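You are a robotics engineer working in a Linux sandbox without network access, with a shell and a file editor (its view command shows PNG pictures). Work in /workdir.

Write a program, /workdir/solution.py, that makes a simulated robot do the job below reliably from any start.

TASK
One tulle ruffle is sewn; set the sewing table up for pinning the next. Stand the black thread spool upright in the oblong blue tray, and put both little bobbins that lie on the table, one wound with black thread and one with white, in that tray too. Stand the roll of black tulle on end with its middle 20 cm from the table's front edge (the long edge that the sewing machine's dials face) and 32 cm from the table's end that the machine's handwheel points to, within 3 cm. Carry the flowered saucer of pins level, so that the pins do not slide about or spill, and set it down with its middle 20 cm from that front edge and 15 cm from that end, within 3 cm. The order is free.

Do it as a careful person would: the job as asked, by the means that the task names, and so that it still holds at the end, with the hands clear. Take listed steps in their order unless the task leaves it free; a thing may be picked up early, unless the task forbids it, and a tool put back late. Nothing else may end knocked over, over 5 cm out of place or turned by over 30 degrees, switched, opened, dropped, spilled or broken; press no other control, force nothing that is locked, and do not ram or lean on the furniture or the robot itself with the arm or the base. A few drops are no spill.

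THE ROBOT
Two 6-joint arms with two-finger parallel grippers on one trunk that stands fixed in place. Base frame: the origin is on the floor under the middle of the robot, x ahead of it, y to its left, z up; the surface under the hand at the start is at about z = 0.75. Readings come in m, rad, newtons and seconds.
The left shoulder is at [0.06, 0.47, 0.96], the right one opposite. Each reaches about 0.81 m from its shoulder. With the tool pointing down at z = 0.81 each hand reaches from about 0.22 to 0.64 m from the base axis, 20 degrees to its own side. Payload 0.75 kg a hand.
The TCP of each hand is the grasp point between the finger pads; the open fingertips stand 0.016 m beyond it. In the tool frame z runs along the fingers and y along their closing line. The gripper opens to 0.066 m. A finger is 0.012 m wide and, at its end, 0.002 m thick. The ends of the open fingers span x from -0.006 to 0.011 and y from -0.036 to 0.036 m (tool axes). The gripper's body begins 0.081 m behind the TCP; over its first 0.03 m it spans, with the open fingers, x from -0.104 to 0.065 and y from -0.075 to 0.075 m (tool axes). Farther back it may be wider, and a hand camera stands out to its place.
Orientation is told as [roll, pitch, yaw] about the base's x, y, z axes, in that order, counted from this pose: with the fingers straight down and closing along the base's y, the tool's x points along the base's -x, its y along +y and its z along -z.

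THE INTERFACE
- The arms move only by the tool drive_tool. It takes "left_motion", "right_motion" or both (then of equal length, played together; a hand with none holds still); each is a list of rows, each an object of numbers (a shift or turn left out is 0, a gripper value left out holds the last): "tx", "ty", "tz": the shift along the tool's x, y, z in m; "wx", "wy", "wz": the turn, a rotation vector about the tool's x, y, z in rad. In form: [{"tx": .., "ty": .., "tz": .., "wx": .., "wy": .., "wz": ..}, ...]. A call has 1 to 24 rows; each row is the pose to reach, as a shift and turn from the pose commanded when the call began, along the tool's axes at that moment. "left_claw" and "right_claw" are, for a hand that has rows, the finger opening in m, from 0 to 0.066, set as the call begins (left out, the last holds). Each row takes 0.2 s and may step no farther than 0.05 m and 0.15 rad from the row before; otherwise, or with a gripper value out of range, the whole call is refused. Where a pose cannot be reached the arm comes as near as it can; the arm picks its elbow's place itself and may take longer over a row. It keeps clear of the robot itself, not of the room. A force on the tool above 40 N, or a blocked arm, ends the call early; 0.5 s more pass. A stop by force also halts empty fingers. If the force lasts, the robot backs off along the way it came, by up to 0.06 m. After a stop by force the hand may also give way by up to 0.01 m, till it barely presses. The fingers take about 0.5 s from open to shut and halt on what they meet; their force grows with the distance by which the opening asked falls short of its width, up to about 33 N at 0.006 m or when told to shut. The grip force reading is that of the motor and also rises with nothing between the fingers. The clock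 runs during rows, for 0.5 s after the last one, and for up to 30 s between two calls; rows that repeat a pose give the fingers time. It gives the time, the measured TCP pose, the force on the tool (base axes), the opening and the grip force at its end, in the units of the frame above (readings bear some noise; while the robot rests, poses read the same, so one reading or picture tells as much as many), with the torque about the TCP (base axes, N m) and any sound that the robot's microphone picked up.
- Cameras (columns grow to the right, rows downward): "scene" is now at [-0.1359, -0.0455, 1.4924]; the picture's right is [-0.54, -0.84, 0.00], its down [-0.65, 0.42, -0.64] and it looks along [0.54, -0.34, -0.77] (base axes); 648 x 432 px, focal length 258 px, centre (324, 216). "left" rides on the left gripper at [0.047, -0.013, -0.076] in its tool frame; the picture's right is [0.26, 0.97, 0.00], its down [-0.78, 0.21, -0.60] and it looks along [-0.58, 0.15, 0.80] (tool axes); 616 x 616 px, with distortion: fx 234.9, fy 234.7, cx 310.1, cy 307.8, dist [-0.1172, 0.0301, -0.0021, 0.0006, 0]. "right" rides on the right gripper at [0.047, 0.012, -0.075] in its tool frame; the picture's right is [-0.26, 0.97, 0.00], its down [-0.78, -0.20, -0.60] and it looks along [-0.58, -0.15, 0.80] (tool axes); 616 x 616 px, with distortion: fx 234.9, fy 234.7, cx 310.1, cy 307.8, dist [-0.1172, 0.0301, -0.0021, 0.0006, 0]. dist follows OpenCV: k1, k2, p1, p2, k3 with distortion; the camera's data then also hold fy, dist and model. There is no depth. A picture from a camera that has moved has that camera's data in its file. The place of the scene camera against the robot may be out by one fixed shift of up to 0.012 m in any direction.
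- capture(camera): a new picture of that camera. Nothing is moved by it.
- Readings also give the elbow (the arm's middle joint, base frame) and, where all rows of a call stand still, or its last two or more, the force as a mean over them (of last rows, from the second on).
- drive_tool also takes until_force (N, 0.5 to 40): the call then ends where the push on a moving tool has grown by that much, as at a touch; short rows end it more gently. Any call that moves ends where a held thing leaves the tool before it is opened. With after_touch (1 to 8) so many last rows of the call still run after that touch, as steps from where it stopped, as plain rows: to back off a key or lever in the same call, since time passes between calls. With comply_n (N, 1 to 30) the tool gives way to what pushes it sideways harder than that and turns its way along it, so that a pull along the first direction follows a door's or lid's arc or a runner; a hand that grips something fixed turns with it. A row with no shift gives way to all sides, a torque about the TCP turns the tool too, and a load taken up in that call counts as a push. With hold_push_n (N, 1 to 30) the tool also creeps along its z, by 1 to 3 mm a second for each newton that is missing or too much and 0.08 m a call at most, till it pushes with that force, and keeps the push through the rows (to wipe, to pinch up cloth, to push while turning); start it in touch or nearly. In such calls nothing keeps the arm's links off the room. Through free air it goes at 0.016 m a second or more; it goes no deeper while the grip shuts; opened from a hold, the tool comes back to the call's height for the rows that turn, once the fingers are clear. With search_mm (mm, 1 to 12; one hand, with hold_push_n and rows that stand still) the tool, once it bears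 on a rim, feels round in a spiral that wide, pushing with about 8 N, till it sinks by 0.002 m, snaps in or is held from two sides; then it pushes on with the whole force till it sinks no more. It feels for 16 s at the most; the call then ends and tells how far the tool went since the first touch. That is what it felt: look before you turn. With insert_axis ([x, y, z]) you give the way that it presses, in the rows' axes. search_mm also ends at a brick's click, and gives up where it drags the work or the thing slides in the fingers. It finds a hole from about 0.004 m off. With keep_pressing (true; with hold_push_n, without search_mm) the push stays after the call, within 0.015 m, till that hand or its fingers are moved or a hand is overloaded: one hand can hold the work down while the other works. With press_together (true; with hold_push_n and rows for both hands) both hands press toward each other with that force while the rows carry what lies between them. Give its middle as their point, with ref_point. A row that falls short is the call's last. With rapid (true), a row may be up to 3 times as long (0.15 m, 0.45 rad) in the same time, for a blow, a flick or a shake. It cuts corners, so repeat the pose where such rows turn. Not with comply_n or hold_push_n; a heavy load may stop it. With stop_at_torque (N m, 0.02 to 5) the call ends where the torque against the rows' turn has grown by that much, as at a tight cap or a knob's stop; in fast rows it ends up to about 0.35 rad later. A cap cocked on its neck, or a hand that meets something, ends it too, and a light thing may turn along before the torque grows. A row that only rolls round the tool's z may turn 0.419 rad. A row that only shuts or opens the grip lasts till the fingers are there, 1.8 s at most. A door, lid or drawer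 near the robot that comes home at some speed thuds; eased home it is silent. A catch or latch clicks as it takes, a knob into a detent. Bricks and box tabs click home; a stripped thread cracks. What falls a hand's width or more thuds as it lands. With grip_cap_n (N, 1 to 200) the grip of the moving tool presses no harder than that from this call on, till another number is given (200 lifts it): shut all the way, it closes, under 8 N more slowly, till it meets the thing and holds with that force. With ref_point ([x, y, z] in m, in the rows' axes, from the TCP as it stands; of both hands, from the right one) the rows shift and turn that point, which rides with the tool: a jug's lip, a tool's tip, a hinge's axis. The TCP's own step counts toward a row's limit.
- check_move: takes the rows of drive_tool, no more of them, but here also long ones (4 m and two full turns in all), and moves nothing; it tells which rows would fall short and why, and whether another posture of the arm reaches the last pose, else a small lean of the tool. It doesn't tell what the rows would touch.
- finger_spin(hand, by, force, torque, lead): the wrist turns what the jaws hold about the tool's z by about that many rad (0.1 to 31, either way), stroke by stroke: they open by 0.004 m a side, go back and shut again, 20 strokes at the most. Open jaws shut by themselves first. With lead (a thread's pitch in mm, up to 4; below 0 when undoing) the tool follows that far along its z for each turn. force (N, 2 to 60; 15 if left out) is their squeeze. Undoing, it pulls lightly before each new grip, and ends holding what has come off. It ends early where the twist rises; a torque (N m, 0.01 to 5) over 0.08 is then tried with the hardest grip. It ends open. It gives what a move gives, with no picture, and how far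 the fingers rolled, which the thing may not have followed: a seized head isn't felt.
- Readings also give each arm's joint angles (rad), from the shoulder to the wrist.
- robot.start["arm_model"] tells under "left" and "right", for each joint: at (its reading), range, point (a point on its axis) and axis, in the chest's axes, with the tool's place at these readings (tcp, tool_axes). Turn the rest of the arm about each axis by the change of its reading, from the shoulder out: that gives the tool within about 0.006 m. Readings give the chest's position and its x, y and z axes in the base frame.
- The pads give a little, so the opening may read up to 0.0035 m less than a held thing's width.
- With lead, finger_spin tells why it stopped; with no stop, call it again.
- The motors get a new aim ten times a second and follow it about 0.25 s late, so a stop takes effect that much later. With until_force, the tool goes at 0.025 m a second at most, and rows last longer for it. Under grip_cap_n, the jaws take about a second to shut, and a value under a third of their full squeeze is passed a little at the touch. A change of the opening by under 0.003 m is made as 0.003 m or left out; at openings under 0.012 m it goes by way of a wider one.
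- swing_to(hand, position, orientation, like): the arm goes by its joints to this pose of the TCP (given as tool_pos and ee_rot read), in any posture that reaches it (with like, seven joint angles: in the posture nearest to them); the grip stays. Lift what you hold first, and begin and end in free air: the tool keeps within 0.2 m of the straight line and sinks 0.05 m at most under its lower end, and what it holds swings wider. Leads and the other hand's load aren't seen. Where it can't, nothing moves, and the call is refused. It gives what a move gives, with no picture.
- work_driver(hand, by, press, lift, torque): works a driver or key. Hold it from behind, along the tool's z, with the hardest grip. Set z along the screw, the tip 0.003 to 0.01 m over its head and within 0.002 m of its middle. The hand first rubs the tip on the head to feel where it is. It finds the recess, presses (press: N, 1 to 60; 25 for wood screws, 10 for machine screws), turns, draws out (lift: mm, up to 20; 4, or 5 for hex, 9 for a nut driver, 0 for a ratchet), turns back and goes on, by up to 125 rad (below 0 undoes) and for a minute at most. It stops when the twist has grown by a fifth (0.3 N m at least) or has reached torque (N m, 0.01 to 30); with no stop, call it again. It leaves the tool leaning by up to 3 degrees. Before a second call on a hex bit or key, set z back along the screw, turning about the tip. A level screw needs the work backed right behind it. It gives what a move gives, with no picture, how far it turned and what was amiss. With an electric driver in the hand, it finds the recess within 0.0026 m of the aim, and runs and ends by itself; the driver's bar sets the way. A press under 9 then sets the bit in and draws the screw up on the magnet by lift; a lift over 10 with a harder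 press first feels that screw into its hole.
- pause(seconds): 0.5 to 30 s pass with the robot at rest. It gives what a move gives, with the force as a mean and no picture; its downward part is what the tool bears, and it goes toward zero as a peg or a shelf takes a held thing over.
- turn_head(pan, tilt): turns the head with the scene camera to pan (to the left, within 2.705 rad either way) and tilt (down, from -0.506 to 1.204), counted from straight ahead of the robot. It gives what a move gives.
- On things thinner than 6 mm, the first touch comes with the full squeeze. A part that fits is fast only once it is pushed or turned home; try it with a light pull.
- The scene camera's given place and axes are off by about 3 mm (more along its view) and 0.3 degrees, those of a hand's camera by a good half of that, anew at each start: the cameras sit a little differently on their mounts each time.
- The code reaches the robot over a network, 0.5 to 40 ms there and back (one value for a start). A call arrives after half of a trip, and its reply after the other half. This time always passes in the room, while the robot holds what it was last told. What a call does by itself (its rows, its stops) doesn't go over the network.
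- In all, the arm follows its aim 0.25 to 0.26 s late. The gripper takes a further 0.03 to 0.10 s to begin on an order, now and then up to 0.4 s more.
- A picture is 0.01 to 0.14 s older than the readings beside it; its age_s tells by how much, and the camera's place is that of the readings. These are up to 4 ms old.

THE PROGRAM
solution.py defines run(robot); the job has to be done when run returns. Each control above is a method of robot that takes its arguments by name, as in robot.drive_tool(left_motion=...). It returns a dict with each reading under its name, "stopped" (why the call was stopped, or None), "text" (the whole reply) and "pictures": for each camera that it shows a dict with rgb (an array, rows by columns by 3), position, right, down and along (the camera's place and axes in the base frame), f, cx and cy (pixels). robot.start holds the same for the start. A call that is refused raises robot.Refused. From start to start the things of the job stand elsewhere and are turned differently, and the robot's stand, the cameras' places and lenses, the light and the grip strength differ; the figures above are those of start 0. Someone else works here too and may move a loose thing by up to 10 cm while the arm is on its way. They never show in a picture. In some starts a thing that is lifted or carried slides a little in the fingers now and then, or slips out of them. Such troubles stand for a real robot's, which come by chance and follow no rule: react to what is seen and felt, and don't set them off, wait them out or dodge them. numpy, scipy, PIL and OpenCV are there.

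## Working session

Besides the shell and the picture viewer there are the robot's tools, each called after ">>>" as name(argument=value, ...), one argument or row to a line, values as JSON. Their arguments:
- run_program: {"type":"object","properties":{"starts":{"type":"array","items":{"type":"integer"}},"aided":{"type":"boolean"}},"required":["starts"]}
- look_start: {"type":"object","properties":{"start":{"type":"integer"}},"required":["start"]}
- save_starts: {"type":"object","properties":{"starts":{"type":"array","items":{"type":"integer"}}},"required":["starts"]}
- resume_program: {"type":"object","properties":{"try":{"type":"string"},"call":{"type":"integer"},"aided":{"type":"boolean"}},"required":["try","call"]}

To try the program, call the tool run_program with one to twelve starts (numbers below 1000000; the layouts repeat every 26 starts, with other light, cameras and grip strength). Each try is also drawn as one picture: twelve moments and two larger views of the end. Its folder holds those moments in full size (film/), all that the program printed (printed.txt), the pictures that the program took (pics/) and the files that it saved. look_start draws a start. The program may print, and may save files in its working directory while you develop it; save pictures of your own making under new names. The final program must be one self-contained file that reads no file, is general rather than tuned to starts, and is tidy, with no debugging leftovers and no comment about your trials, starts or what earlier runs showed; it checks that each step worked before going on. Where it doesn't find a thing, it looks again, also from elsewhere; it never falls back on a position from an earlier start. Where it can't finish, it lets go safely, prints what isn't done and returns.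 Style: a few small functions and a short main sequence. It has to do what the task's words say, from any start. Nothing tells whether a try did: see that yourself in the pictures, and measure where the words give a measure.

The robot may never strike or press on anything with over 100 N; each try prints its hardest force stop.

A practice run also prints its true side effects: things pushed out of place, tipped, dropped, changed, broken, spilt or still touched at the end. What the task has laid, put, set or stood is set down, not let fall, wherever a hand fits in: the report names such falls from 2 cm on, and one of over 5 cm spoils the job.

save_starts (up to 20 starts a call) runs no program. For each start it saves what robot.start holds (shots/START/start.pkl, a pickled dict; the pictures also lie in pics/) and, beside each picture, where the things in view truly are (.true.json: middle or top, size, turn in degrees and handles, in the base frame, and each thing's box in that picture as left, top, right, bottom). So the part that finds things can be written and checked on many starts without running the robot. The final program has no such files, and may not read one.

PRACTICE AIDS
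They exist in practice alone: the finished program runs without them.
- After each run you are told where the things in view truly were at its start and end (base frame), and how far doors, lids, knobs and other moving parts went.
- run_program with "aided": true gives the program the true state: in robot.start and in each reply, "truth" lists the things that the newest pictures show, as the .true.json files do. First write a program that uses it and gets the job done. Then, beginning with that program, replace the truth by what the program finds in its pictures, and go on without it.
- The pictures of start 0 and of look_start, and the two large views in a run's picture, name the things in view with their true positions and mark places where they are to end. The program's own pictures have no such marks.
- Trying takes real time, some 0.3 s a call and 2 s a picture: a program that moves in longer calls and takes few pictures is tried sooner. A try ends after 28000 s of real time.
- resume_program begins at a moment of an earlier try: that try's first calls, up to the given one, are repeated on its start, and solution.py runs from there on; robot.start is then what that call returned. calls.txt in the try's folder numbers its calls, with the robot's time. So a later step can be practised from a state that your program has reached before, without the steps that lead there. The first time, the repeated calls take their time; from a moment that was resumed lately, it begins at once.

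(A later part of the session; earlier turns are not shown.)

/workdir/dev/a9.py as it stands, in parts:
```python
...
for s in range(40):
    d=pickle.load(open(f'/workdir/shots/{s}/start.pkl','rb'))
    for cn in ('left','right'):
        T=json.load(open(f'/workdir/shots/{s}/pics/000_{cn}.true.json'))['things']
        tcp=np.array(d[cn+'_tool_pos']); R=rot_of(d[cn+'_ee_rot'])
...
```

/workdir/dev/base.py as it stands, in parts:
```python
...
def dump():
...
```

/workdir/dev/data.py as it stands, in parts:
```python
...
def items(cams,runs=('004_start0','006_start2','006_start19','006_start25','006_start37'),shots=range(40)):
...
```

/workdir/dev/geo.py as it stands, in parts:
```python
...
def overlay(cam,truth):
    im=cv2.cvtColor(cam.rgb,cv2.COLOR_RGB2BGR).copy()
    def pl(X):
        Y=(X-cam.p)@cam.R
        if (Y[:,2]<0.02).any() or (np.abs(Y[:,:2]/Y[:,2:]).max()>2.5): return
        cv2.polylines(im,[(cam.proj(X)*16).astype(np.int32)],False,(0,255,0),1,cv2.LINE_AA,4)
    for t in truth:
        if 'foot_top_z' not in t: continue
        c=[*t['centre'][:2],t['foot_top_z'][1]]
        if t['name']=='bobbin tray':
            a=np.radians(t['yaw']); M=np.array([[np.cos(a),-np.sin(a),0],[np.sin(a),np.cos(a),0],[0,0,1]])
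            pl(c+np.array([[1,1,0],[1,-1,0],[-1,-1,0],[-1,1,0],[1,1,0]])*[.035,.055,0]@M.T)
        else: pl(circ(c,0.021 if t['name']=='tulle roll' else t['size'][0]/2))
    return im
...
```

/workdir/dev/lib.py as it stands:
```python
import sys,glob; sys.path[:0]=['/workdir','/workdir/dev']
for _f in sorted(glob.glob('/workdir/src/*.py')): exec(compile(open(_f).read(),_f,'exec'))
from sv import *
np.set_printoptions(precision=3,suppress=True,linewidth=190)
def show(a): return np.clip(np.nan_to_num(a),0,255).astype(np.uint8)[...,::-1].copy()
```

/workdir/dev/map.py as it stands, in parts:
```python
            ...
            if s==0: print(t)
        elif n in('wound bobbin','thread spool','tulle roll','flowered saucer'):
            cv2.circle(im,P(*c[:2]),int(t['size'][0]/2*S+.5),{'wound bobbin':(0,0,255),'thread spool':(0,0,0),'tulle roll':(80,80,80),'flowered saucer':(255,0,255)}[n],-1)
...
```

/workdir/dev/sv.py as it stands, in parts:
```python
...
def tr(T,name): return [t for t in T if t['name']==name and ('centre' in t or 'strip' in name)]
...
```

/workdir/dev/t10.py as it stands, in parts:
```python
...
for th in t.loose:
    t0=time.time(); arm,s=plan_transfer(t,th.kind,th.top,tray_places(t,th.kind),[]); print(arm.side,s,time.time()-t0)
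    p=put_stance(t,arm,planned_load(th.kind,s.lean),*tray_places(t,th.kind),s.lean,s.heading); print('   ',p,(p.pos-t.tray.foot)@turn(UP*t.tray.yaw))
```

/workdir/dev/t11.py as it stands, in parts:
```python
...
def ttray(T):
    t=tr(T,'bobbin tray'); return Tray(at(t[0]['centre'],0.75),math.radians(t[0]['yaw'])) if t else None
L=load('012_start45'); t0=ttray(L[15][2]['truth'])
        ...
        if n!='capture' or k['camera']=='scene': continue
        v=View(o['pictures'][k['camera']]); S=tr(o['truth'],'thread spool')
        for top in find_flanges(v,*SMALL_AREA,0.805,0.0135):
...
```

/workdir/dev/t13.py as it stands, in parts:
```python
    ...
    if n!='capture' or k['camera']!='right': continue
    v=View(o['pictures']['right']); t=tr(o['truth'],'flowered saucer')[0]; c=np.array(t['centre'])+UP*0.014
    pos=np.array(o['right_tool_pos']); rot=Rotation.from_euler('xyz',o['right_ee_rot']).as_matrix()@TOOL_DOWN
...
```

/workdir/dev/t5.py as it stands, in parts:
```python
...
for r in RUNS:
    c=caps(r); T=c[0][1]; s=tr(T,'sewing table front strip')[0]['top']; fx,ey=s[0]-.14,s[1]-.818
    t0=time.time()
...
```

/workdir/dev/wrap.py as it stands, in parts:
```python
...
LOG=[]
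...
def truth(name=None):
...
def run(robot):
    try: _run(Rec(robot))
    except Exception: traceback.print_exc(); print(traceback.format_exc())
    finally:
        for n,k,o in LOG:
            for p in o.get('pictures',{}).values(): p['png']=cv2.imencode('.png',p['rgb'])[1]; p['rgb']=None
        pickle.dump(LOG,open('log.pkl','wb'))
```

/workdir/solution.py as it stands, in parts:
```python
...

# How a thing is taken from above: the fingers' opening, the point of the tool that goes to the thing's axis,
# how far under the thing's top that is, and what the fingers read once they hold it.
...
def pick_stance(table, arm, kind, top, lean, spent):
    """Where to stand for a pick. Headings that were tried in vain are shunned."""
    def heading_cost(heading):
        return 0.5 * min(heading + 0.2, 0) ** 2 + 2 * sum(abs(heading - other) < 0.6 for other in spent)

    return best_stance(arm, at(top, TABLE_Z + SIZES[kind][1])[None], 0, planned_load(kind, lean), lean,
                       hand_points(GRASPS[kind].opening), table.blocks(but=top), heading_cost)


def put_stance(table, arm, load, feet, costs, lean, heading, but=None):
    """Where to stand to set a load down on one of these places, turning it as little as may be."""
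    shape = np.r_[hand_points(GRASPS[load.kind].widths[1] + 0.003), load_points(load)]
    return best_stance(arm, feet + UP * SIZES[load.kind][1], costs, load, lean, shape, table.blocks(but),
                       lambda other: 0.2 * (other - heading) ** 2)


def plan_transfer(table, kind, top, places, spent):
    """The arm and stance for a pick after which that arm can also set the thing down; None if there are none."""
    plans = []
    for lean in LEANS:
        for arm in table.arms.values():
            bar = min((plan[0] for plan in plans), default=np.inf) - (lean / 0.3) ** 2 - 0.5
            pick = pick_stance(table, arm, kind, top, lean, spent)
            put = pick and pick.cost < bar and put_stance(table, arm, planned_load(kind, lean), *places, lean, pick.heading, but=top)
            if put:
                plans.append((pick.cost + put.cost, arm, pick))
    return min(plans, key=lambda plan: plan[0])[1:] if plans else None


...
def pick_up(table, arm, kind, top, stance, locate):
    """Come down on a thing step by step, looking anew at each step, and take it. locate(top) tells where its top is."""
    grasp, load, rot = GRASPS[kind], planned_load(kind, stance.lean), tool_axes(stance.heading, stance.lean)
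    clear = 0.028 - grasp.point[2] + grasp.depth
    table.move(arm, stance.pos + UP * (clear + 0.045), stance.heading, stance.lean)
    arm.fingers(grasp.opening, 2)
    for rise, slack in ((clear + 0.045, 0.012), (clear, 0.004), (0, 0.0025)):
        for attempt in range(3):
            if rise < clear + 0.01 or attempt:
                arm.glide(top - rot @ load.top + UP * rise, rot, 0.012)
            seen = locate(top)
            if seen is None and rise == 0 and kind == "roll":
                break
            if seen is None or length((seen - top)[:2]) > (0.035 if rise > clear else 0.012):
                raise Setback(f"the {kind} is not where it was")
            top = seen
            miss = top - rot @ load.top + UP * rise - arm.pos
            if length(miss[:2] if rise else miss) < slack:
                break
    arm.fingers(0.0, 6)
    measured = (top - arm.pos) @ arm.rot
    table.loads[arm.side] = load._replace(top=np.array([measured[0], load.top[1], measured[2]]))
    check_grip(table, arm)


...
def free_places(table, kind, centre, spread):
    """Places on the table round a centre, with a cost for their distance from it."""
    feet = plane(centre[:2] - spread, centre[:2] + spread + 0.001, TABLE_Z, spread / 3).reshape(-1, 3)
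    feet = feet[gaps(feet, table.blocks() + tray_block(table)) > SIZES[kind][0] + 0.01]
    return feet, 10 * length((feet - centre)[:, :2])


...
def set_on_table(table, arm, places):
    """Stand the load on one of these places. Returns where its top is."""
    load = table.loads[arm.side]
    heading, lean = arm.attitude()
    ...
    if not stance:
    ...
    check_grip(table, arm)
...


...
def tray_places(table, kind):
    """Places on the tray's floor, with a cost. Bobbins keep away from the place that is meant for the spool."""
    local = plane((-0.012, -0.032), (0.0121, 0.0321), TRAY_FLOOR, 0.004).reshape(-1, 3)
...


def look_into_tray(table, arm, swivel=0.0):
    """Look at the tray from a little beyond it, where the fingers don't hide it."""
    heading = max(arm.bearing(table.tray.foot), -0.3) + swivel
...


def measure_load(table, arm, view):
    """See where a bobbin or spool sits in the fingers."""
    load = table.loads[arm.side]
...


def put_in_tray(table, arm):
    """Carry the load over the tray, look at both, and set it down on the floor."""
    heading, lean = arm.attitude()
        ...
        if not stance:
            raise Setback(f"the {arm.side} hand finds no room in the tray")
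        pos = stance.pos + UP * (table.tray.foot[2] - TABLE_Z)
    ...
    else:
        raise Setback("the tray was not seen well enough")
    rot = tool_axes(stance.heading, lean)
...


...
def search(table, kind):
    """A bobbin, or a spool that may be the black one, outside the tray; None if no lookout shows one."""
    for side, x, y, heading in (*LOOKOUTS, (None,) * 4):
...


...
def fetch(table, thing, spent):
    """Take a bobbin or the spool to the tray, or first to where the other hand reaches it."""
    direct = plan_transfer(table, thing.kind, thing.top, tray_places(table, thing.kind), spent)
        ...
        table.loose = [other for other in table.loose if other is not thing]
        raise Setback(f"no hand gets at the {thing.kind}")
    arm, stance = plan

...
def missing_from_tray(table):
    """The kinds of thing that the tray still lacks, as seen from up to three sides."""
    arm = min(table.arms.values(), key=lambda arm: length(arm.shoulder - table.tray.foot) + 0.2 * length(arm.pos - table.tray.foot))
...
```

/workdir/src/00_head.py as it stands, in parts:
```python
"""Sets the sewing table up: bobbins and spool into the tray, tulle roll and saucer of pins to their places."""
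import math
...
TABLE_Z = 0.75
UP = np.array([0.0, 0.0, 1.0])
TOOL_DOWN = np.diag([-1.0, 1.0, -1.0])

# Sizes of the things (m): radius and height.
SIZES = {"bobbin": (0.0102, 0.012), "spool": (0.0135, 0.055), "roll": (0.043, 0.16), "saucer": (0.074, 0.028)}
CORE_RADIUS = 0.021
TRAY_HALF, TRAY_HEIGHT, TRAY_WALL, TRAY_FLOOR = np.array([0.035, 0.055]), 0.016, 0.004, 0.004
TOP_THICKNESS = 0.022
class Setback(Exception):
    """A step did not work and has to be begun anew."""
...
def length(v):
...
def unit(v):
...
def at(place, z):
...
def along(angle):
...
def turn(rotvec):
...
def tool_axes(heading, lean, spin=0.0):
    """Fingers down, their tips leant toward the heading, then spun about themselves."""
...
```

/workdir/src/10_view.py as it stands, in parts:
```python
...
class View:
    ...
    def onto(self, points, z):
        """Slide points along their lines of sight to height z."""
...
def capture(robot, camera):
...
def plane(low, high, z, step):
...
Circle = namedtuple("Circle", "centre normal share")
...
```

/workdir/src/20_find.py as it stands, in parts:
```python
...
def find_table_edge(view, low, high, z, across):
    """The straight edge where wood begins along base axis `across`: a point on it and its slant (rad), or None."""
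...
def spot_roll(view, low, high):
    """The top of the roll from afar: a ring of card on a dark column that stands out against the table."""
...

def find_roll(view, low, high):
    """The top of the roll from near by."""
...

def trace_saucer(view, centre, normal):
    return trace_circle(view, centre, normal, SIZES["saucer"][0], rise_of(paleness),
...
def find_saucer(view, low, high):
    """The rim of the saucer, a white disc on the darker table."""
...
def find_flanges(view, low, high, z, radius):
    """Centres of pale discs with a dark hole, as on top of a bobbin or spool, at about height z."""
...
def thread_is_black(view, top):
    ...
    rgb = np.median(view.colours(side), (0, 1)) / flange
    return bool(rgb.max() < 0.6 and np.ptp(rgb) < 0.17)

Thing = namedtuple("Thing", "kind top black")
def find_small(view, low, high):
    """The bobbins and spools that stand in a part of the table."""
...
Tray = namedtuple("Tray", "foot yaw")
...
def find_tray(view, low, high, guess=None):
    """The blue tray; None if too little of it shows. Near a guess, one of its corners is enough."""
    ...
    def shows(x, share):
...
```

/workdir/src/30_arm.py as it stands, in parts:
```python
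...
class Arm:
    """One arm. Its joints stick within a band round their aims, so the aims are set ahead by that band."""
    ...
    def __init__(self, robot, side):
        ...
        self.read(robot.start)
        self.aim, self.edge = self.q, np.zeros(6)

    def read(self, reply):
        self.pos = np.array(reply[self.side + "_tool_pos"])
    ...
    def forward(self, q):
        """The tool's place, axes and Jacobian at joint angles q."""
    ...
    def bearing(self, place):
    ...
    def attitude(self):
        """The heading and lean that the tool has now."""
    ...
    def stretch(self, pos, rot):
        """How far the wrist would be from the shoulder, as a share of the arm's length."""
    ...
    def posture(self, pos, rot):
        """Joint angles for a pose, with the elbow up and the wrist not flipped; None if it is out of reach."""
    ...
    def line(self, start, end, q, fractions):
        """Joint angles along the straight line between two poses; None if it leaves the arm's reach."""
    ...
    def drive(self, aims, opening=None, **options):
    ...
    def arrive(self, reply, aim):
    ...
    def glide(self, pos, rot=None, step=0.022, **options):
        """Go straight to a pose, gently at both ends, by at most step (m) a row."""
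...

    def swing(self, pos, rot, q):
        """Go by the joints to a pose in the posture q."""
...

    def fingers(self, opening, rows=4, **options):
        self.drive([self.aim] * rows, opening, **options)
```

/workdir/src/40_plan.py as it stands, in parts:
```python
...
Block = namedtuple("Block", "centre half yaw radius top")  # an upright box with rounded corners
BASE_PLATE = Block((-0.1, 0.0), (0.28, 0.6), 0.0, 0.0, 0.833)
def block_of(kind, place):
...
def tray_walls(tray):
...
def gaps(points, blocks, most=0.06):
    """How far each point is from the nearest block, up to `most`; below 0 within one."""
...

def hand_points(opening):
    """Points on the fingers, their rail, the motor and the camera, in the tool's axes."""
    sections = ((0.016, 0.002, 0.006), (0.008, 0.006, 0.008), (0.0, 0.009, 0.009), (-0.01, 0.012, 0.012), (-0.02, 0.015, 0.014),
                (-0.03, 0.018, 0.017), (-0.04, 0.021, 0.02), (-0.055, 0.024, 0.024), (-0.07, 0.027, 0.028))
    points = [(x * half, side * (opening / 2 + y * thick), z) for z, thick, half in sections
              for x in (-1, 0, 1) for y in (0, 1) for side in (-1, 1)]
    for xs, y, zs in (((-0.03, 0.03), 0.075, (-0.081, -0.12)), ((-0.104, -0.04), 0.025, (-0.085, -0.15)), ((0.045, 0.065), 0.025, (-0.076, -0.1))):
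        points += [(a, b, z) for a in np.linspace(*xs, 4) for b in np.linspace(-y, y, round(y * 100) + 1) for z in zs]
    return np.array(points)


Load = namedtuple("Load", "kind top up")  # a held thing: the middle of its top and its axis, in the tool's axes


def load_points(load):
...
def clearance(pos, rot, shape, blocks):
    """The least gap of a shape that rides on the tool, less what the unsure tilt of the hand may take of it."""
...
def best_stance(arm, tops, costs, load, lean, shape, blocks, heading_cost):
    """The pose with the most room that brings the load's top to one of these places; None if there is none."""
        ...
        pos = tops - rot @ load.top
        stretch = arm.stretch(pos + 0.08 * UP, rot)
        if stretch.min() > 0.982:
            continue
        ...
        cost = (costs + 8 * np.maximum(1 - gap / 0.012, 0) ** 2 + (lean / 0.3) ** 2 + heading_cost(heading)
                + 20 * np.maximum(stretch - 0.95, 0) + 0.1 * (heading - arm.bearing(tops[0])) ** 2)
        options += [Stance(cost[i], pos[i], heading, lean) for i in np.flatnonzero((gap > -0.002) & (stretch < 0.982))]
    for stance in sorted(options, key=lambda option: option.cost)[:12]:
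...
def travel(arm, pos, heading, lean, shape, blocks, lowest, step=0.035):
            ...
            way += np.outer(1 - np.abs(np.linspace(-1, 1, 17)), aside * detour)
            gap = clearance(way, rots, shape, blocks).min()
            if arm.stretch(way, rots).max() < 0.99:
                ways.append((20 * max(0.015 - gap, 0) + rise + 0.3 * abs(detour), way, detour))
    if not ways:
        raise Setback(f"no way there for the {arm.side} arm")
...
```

View /workdir/v/a.png

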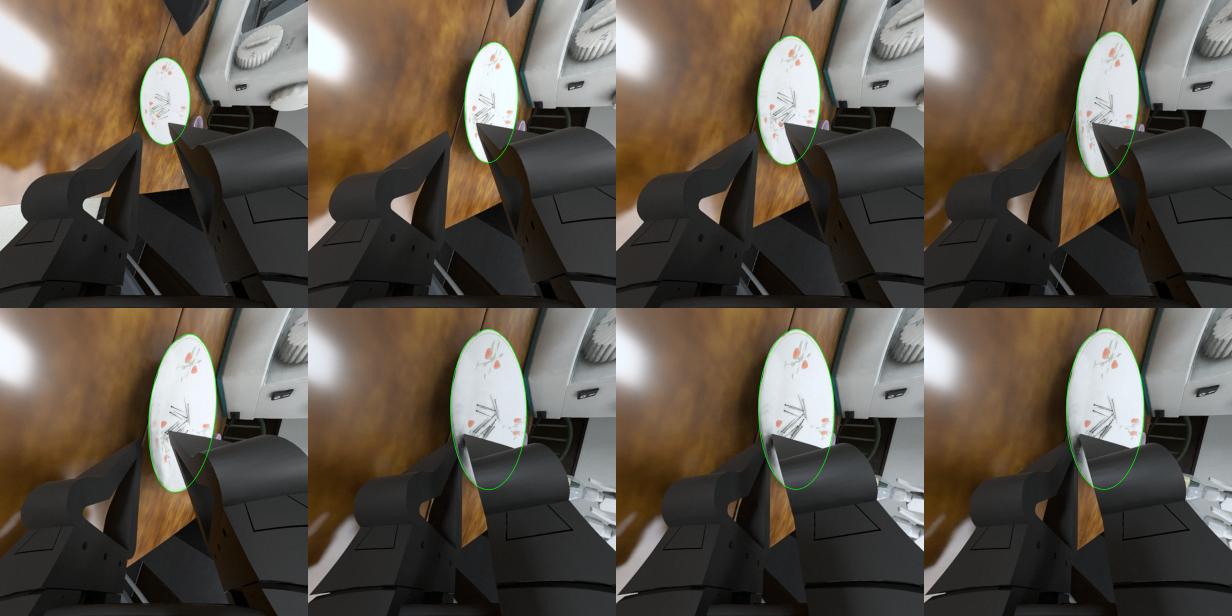

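```bash
cd /workdir && cp -r src dev/src_v1 && python3 - <<'E'
s=open('src/00_head.py').read()
s=s.replace('''TOOL_DOWN = np.diag([-1.0, 1.0, -1.0])
''','''TOOL_DOWN = np.diag([-1.0, 1.0, -1.0])
PAD_X = 0.005  # the middle of the finger pads along the tool's x
MAX_STRETCH = 0.92  # beyond this share of an arm's length, its friction reads as a large force
''')
open('src/00_head.py','w').write(s)
s=open('src/20_find.py').read()
s=s.replace('np.ptp(rgb) < 0.17','np.ptp(rgb) < 0.15')
open('src/20_find.py','w').write(s)

s=open('src/40_plan.py').read()
a=s.index('def hand_points'); b=s.index('Load = namedtuple')
s=s[:a]+'''def hand_points(opening):
    """Points on the fingers, their rail, the motor, the camera and the wrist, in the tool's axes."""
    sections = ((0.016, 0.002, 0.0055), (0.008, 0.006, 0.007), (0.0, 0.009, 0.0085), (-0.01, 0.012, 0.011), (-0.02, 0.015, 0.014),
                (-0.03, 0.018, 0.017), (-0.04, 0.021, 0.02), (-0.055, 0.024, 0.024), (-0.07, 0.027, 0.028))
    points = [(PAD_X + x * half, side * (opening / 2 + y * thick), z) for z, thick, half in sections
              for x in (-1, 0, 1) for y in (0, 1) for side in (-1, 1)]
    for xs, y, zs in (((-0.03, 0.03), 0.075, (-0.081, -0.12)), ((-0.104, -0.04), 0.025, (-0.085, -0.15)),
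                      ((0.045, 0.065), 0.025, (-0.076, -0.1)), ((-0.04, 0.04), 0.03, (-0.16, -0.22))):
        points += [(a, b, z) for a in np.linspace(*xs, 3) for b in np.linspace(-y, y, round(y * 80) + 1) for z in zs]
    return np.array(points)


'''+s[b:]
s=s.replace('''        stretch = arm.stretch(pos + 0.08 * UP, rot)
        if stretch.min() > 0.982:''','''        stretch = arm.stretch(pos + 0.06 * UP, rot)
        if stretch.min() > MAX_STRETCH:''')
s=s.replace('20 * np.maximum(stretch - 0.95, 0)','30 * np.maximum(stretch - 0.85, 0)').replace('(stretch < 0.982)','(stretch < MAX_STRETCH)')
s=s.replace('''            gap = clearance(way, rots, shape, blocks).min()
            if arm.stretch(way, rots).max() < 0.99:
                ways.append((20 * max(0.015 - gap, 0) + rise + 0.3 * abs(detour), way, detour))
''','''            gap, stretch = clearance(way, rots, shape, blocks).min(), arm.stretch(way, rots).max()
            if stretch < 0.99:
                ways.append((20 * max(0.015 - gap, 0) + 3 * max(stretch - MAX_STRETCH, 0) + rise + 0.3 * abs(detour), way, detour))
''')
open('src/40_plan.py','w').write(s)
E
cat > src/50_table.py <<'E'

# ---------------------------------------------------------------- the table and what is on it

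SMALL_AREA = np.array([0.17, -0.5]), np.array([0.62, 0.48])
LARGE_AREA = np.array([0.15, -0.68]), np.array([0.98, 0.12])
Sight = namedtuple("Sight", "view tray loose inside")


class Table:
    """The robot at the table, and where it last saw each thing. Things in the tray are kept in the tray's axes."""

    def __init__(self, robot):
        self.robot = robot
        self.arms = {side: Arm(robot, side) for side in ("right", "left")}
        self.corner = self.tray = self.roll = self.saucer = self.head = None
        self.loose, self.contents = [], []
        self.shunned = []

    def place(self, from_front, from_end):
        foot, yaw = self.corner
        return foot + turn(UP * yaw) @ (from_front, from_end, 0)

    def from_tray(self, local):
        return self.tray.foot + local @ turn(UP * self.tray.yaw).T

    def to_tray(self, point):
        return (point - self.tray.foot) @ turn(UP * self.tray.yaw)

    def blocks(self, but=None):
        """What is in the way, apart from the thing whose top is at `but`."""
        things = [(thing.kind, thing.top) for thing in self.loose] + [("roll", self.roll), ("saucer", self.saucer)]
        blocks = [BASE_PLATE] + [block_of(kind, top) for kind, top in things if top is not None and top is not but]
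        if self.tray:
            blocks += tray_walls(self.tray) + [block_of(thing.kind, self.from_tray(thing.top)) for thing in self.contents]
        return blocks

    def move(self, arm, pos, heading, lean):
        """Travel with one arm, the other being parked."""
        self.park(self.arms["left" if arm.side == "right" else "right"])
        self.travel(arm, pos, heading, lean)

    def travel(self, arm, pos, heading, lean):
        """A load is carried slowly and low, an empty hand above the small things."""
        shape, load = hand_points(arm.width), arm.load
        if load:
            lowest = TABLE_Z + 0.015 + SIZES[load.kind][1] - load.top @ load.up
            travel(arm, pos, heading, lean, np.r_[shape, load_points(load)], self.blocks(), lowest, 0.018)
        else:
            travel(arm, pos, heading, lean, shape, self.blocks(), TABLE_Z + 0.11)

    def park(self, arm, swing=False):
        pos = np.array([0.25, 0.56 * arm.sign, 1.02])
        heading = arm.bearing(pos)
        if swing:
            arm.swing(pos, tool_axes(heading, 0))
        elif length(arm.pos - pos) > 0.04:
            self.travel(arm, pos, heading, 0)

    def scene(self, pan, tilt):
        if self.head != (pan, tilt):
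            self.robot.turn_head(pan=pan, tilt=tilt)
            self.head = pan, tilt
        return capture(self.robot, "scene")

    def look(self, arm):
        """Bring the tray and the small things up to date from a hand's picture. Returns the picture and what it shows."""
        view = capture(self.robot, arm.side)
        reach = 0.06 + view.pos[2] - TABLE_Z
        low, high = np.maximum(arm.pos[:2] - reach, SMALL_AREA[0]), np.minimum(arm.pos[:2] + reach, SMALL_AREA[1])
        tray = find_tray(view, low, high, self.tray) if not self.tray or length(arm.pos - self.tray.foot) < 0.17 else None
        self.tray = tray or self.tray
        loose, inside = [], []
        for thing in find_small(view, low, high):
            if arm.load and length(unit(thing.top - view.pos) - unit(arm.pos + arm.rot @ arm.load.top - view.pos)) < 0.12:
                continue
            if not self.tray or (np.abs(self.to_tray(thing.top)[:2]) > TRAY_HALF).any():
                loose.append(thing)
            elif tray:
                inside.append(thing._replace(top=self.to_tray(thing.top)))
        self.loose, self.contents = merged(self.loose, loose, 0.05), merged(self.contents, inside, 0.02)
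        return Sight(view, tray, self.loose[:len(loose)], self.contents[:len(inside)])


def merged(old, new, within):
    """The newly seen things, then those of the old that they don't stand for."""
    fresh, matches = list(new), {}
    pairs = sorted((length((a.top - b.top)[:2]) + 0.025 * ({a.black, b.black} == {True, False}), i, j)
                   for i, a in enumerate(new) for j, b in enumerate(old) if a.kind == b.kind)
    for distance, i, j in pairs:
        if distance < within and j not in matches and i not in matches.values():
            matches[j] = i
            if new[i].black is None:
                fresh[i] = new[i]._replace(black=old[j].black)
    return fresh + [thing for j, thing in enumerate(old) if j not in matches]


def survey(table, need):
    """Look over the table with the head's camera, from other angles too while need() gives None. Returns need()."""
    for arm in table.arms.values():
        table.park(arm)
    for pan, tilt in ((-0.35, 0.85), (-0.1, 0.95), (-0.6, 0.75)):
        view = table.scene(pan, tilt)
        table.tray = table.tray or find_tray(view, *SMALL_AREA)
        saucer = find_saucer(view, *LARGE_AREA)
        table.saucer = saucer and view.onto(saucer.centre, TABLE_Z + SIZES["saucer"][1])
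        table.roll = spot_roll(view, *LARGE_AREA)
        if need() is not None:
            break
    return need()


def find_corner(table):
    """Where the table's front edge meets its end, as the head's camera sees them, and how the table is turned."""
    survey(table, lambda: table.roll)
    front = end = None
    for pan, tilt in ((-0.35, 0.85), (-0.6, 0.75), (-0.15, 0.7)):
        end = end or find_table_edge(table.scene(pan, tilt), (0.35, -0.85), (0.9, -0.2), TABLE_Z, 1)
    for y, pan, tilt in ((0.22, 0.9, 0.75), (0.1, 1.1, 0.65), (0.35, 0.7, 0.85)):
        if not front:
            table.move(table.arms["left"], np.array([0.31, y, 0.95]), 0, 0.25)
            front = find_table_edge(table.scene(pan, tilt), (0.0, 0.72), (0.4, 1.1), TABLE_Z - TOP_THICKNESS, 0)
    if not (front and end):
        raise Setback("the table's edges were not found")
    back, leftward = along(end[1]), along(end[1] + np.pi / 2)
    table.corner = at(back * (front[0] @ back) + leftward * (end[0] @ leftward), TABLE_Z), end[1]
    return True
E
cat > src/60_handle.py <<'E'


# ---------------------------------------------------------------- picking up and setting down

# How a thing is taken from above: the fingers' opening, the point of the tool that goes to the thing's axis, how far
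# under the thing's top that is, the grip's force, what the fingers read once they hold it, and the opening to let go.
Grasp = namedtuple("Grasp", "opening point depth force widths release")
GRASPS = {"bobbin": Grasp(0.038, (PAD_X, 0, 0.011), 0.004, 7, (0.016, 0.024), 0.029),
          "spool": Grasp(0.046, (PAD_X, 0, 0.004), 0.019, 12, (0.021, 0.031), 0.04),
          "roll": Grasp(0.045, (PAD_X, 0.0285, 0), 0.010, 20, (0.018, 0.034), 0.045)}
LEANS = np.radians([0, 8, -8, 16, -16, 24, -24])


def planned_load(kind, lean):
    up = UP @ tool_axes(0, lean)
    return Load(kind, GRASPS[kind].point + up * (GRASPS[kind].depth - 0.004 * abs(math.sin(lean))), up)


def pick_stance(table, arm, kind, top, lean):
    """Where to stand for a pick. Headings that were tried in vain are shunned."""
    def heading_cost(heading):
        return 0.5 * min(heading + 0.2, 0) ** 2 + 2 * sum(abs(heading - other) < 0.6 for other in table.shunned)

    return best_stance(arm, at(top, TABLE_Z + SIZES[kind][1])[None], 0, planned_load(kind, lean), lean,
                       hand_points(GRASPS[kind].opening), table.blocks(but=top), heading_cost)


def put_stance(table, arm, load, feet, costs, lean, heading, but=None):
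    """Where to stand to set a load down on one of these places, turning it as little as may be."""
    shape = np.r_[hand_points(GRASPS[load.kind].release), load_points(load)]
    return best_stance(arm, feet + UP * SIZES[load.kind][1], costs, load, lean, shape, table.blocks(but),
                       lambda other: 0.2 * (other - heading) ** 2) if len(feet) else None


def plan_transfer(table, kind, top, places):
    """The arm and stance for a pick after which that arm can also set the thing down; None if there are none."""
    plans = []
    for lean in LEANS:
        for arm in table.arms.values():
            bar = min((plan[0] for plan in plans), default=np.inf) - (lean / 0.3) ** 2
            pick = pick_stance(table, arm, kind, top, lean)
            put = pick and pick.cost < bar and put_stance(table, arm, planned_load(kind, lean), *places, lean, pick.heading, but=top)
            if put:
                plans.append((pick.cost + put.cost, arm, pick))
    return min(plans, key=lambda plan: plan[0])[1:] if plans else None


def holds(arm):
    low, high = GRASPS[arm.load.kind].widths
    return low < arm.width < high


def check_grip(arm):
    if not holds(arm):
        raise Setback(f"the {arm.load.kind} is not in the fingers")


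def pick_up(table, arm, kind, top, stance, locate):
    """Come down on a thing step by step, looking anew at each step, and take it. locate(top) tells where its top is now."""
    grasp, load, rot = GRASPS[kind], planned_load(kind, stance.lean), tool_axes(stance.heading, stance.lean)
    clear = 0.028 - grasp.point[2] + grasp.depth
    table.shunned.append(stance.heading)
    table.move(arm, stance.pos + UP * (clear + 0.045), stance.heading, stance.lean)
    arm.fingers(grasp.opening, 2)
    for rise, slack in ((clear + 0.045, 0.015), (clear, 0.004), (0, 0.003)):
        for attempt in range(3):
            if rise < clear + 0.01 or attempt:
                arm.glide(top - rot @ load.top + UP * rise, rot, 0.012)
            seen = locate(top)
            if seen is None and rise == 0 and kind == "roll":
                break
            if seen is None or length((seen - top)[:2]) > (0.035 if rise > clear else 0.012):
                raise Setback(f"the {kind} is not where it was")
            top = seen
            miss = top - rot @ load.top + UP * rise - arm.pos
            if length(miss[:2] if rise else miss) < slack:
                break
    arm.fingers(0.0, 6, grip_cap_n=grasp.force)
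    measured = (top - arm.pos) @ arm.rot
    arm.load = load._replace(top=np.array([measured[0], load.top[1], measured[2]]))
    check_grip(arm)
    table.shunned.clear()
    return top


def lower(arm, pos, rot):
    """Go down to a pose and on in small steps, till the load is borne; then take the last push off."""
    arm.glide(pos + UP * 0.004, rot, 0.006)
    for _ in range(5):
        aim, height = arm.aim, arm.pos[2]
        arm.glide(at(pos, height - 0.0035), rot, 0.004)
        if arm.pos[2] > height - 0.0012:
            arm.drive([aim])
            return


def let_go(arm):
    """Open a little and rise clear of what was held. Returns where its top is."""
    top, opening, arm.load = arm.pos + arm.rot @ arm.load.top, GRASPS[arm.load.kind].release, None
    arm.fingers(opening, 4)
    arm.glide(arm.pos + UP * 0.06, step=0.01)
    return top


def free_places(table, kind, centre, spread, but=None):
    """Places on the table round a centre, with a cost for their distance from it."""
    feet = plane(centre[:2] - spread, centre[:2] + spread + 0.001, TABLE_Z, spread / 3).reshape(-1, 3)
    tray = [Block(table.tray.foot[:2], TRAY_HALF, table.tray.yaw, 0.0, TABLE_Z + TRAY_HEIGHT)] if table.tray else []
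    room = np.minimum(gaps(feet, table.blocks(but) + tray), (feet - table.place(0, 0))[:, :2].min(1) - 0.02)
    feet = feet[room > SIZES[kind][0] + 0.01]
    return feet, 10 * length((feet - centre)[:, :2]) / max(spread / 0.09, 0.3)


def set_on_table(table, arm, places):
    """Stand the load on one of these places. Returns where its top is."""
    heading, lean = arm.attitude()
    stance = put_stance(table, arm, arm.load, *places, lean, heading)
    if not stance:
        raise Setback(f"there is no room for the {arm.load.kind}")
    table.move(arm, stance.pos + UP * 0.015, stance.heading, lean)
    check_grip(arm)
    lower(arm, stance.pos, tool_axes(stance.heading, lean))
    return let_go(arm)
E
cat > src/70_tray.py <<'E'


# ---------------------------------------------------------------- bobbins and spool

RELAY = np.array([0.3, 0.0, TABLE_Z])  # both hands reach the table round here
# Places from which a hand looks for small things: side, x, y, heading (degrees).
LOOKOUTS = (("left", 0.31, 0.22, 0), ("right", 0.31, -0.2, 10), ("right", 0.33, -0.02, 40), ("right", 0.44, -0.18, 40),
            ("right", 0.3, -0.1, 90), ("right", 0.36, -0.36, 0), ("left", 0.4, 0.08, -20), ("left", 0.3, 0.02, -30),
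            ("left", 0.42, 0.3, 30), ("left", 0.28, 0.3, -70))


def look_from(table, arm, pos, heading, lean):
    table.move(arm, pos, heading, lean)
    if not arm.load and arm.width < 0.06:
        arm.fingers(0.066, 2)
    return table.look(arm)


def visit(table, side, x, y, heading):
    look_from(table, table.arms[side], np.array([x, y, 0.95]), math.radians(heading), 0.25)


def look_into_tray(table, arm, swivel):
    """Look at the tray from a little beyond it, where the fingers don't hide it."""
    heading = max(arm.bearing(table.tray.foot), -0.3) + swivel
    pos = at(table.tray.foot, TABLE_Z + 0.13) + 0.015 * along(heading)
    lean = next((lean for lean in LEANS if arm.stretch(pos, tool_axes(heading, lean)) < MAX_STRETCH), None)
    return Sight(None, None, [], []) if lean is None else look_from(table, arm, pos, heading, lean)


def tray_places(table, kind):
    """Places on the tray's floor, with a cost. Bobbins keep away from the place that is meant for the spool."""
    local = plane((-0.012, -0.032), (0.0121, 0.0321), TABLE_Z, 0.004).reshape(-1, 3) * [1, 1, 0] + UP * TRAY_FLOOR
    off = length(local[:, :2] - (-0.006, 0))
    return table.from_tray(local), 10 * np.maximum(1 - off / 0.035, 0) if kind == "bobbin" else 5 * off


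def measure_load(arm, view):
    """See where a bobbin or spool sits in the fingers."""
    top = arm.pos + arm.rot @ arm.load.top
    for seen in find_flanges(view, top - 0.02, top + 0.02, top[2], SIZES[arm.load.kind][0])[:1]:
        arm.load = arm.load._replace(top=(seen - arm.pos) @ arm.rot)


def put_in_tray(table, arm):
    """Carry the load over the tray, look at both, and set it down on the floor."""
    (heading, lean), kind = arm.attitude(), arm.load.kind
    for swivel in (0, 0.8, -0.8, 0):
        stance = put_stance(table, arm, arm.load, *tray_places(table, kind), lean, heading)
        if not stance:
            raise Setback(f"the {arm.side} hand finds no room in the tray")
        heading, rot = stance.heading, tool_axes(stance.heading, lean)
        spot = table.to_tray(stance.pos + rot @ arm.load.top)
        sight = look_from(table, arm, stance.pos + UP * 0.024, heading, lean)
        check_grip(arm)
        measure_load(arm, sight.view)
        pos = table.from_tray(spot) - rot @ arm.load.top
        if sight.tray and length(pos - stance.pos) < 0.018:
            arm.glide(pos + UP * 0.02, rot, 0.01)
            lower(arm, pos, rot)
            table.contents.append(Thing(kind, table.to_tray(let_go(arm)), kind == "spool" or None))
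            return
        if not sight.tray:
            look_into_tray(table, arm, swivel)
    raise Setback("the tray was not seen well enough")


def wanted(thing, kind):
    return thing.kind == kind and thing.black is not False


def search(table, kind):
    """A bobbin, or a spool that may be the black one, outside the tray; None if no lookout shows one."""
    for lookout in (*LOOKOUTS, None):
        found = [thing for thing in table.loose if wanted(thing, kind)]
        if found or not lookout:
            break
        visit(table, *lookout)
    return max(found, key=lambda thing: bool(thing.black), default=None)


def fetch(table, thing):
    """Take a bobbin or the spool to the tray, or first to where the other hand reaches it."""
    direct = plan_transfer(table, thing.kind, thing.top, tray_places(table, thing.kind))
    plan = direct or plan_transfer(table, thing.kind, thing.top, free_places(table, thing.kind, RELAY, 0.09, but=thing.top))
    if not plan:
        table.loose = [other for other in table.loose if other is not thing]
        raise Setback(f"no hand gets at the {thing.kind}")
    arm, stance = plan

    def locate(top):
        near = min((t.top for t in table.look(arm).loose if wanted(t, thing.kind)), key=lambda t: length(t - top), default=None)
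        table.loose = [t for t in table.loose if t.top is not top]
        return near

    top = pick_up(table, arm, thing.kind, thing.top, stance, locate)
    table.loose = [other for other in table.loose if other.top is not top]
    arm.glide(arm.pos + UP * 0.02, step=0.008)
    if direct:
        put_in_tray(table, arm)
    else:
        table.loose.append(thing._replace(top=set_on_table(table, arm, free_places(table, thing.kind, RELAY, 0.09))))


def missing_from_tray(table):
    """The kinds of thing that the tray still lacks, as seen from up to three sides."""
    arm = min(table.arms.values(), key=lambda arm: length(arm.shoulder - table.tray.foot) + 0.1 * length(arm.pos - table.tray.foot))
    expected, seen, found = len(table.contents), [], False
    for swivel in (0, 0.8, -0.8):
        sight = look_into_tray(table, arm, swivel)
        seen, found = merged(seen, sight.inside, 0.02), found or sight.tray
        if found and len(seen) >= expected:
            break
    table.contents = seen
    if not found:
        table.tray = None
        raise Setback("the tray is not where it was")
    count = {kind: sum(wanted(thing, kind) for thing in seen) for kind in ("bobbin", "spool")}
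    return ["bobbin"] * (2 - count["bobbin"]) + ["spool"] * (1 - count["spool"])


def fill_tray(table):
    """True if the tray holds all three things; else fetch one of them."""
    if not table.tray and not survey(table, lambda: table.tray):
        for lookout in LOOKOUTS:
            if not table.tray:
                visit(table, *lookout)
        if not table.tray:
            raise Setback("the tray was not found")
    if not table.loose and not table.contents:
        for lookout in LOOKOUTS[:2]:
            visit(table, *lookout)
    missing = missing_from_tray(table)
    if missing:
        thing = next(filter(None, (search(table, kind) for kind in dict.fromkeys(missing))), None)
        if not thing:
            raise Setback(f"no {' or '.join(dict.fromkeys(missing))} was found for the tray")
        fetch(table, thing)
    return not missing
E
cat > src/80_large.py <<'E'


# ---------------------------------------------------------------- roll and saucer

NEAR_ENOUGH = 0.016  # what the head's camera may show of the 3 cm allowed


def hand_goal(goal, seen_by_head, seen_by_hand):
    """A goal as the hand has to aim for it: the head and the hand see the same thing a little apart."""
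    shift = at(seen_by_hand - seen_by_head, 0)
    return goal + shift if length(shift) < 0.03 else goal


def place_roll(table):
    """True if the roll stands at its place; else take it there, with one finger in its core."""
    seen, goal = survey(table, lambda: table.roll), table.place(0.2, 0.32)
    if seen is None:
        raise Setback("the roll was not found")
    if length((seen - goal)[:2]) < NEAR_ENOUGH:
        return True
    plan = plan_transfer(table, "roll", seen, free_places(table, "roll", goal, 0.009, but=seen))
    if not plan:
        raise Setback("no hand gets the roll to its place")
    arm, stance = plan

    def locate(top):
        circle = find_roll(capture(table.robot, arm.side), top - 0.13, top + 0.13)
        table.roll = circle.centre if circle else table.roll
        return circle and circle.centre

    top = pick_up(table, arm, "roll", seen, stance, locate)
    table.roll = None
    arm.glide(arm.pos + UP * 0.015, step=0.006)
    table.roll = set_on_table(table, arm, free_places(table, "roll", hand_goal(goal, seen, top), 0.009))
    return False


# The fingers take the saucer's sloping wall, one above the other. It hangs level when they point down by RIM_SLOPE;
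# on the table they point down more steeply, so that their rail stays clear of it.
RIM_SLOPE, RIM_PITCH, RIM_OPENING = math.radians(29), math.radians(35), 0.022


def rim_pose(saucer, heading, pitch, back=0.0):
    """The pose with the saucer's wall between the fingers, or `back` m short of it."""
    level = turn(np.cross(UP, saucer.normal))
    rot = level @ tool_axes(heading, np.pi / 2 - pitch, np.pi / 2)
    return saucer.centre - level @ (0.067 * along(heading) + 0.004 * UP) - rot @ (PAD_X, 0, back), rot


def saucer_headings(table, arm, start, goal):
    """Headings for taking and leaving the saucer, between which the wrist stays bent and the hand clear."""
    start, goal = (Circle(at(place, TABLE_Z + SIZES["saucer"][1]), UP, 1) for place in (start, goal))
    blocks, shape, options = table.blocks(but=table.saucer), hand_points(RIM_OPENING), []
    for first in np.radians([45, 60, 30, 75]):
        q = arm.posture(*rim_pose(start, first, RIM_PITCH))
        for last in np.radians([75, 60, 90]) if q is not None else ():
            path = arm.line(rim_pose(start, first, RIM_SLOPE), rim_pose(goal, last, RIM_SLOPE), q, np.linspace(0, 1, 9))
            if path:
                gap = min(clearance(*arm.forward(angles)[:2], shape, blocks) for angles in path)
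                bend = np.abs(np.array(path)[:, 4])
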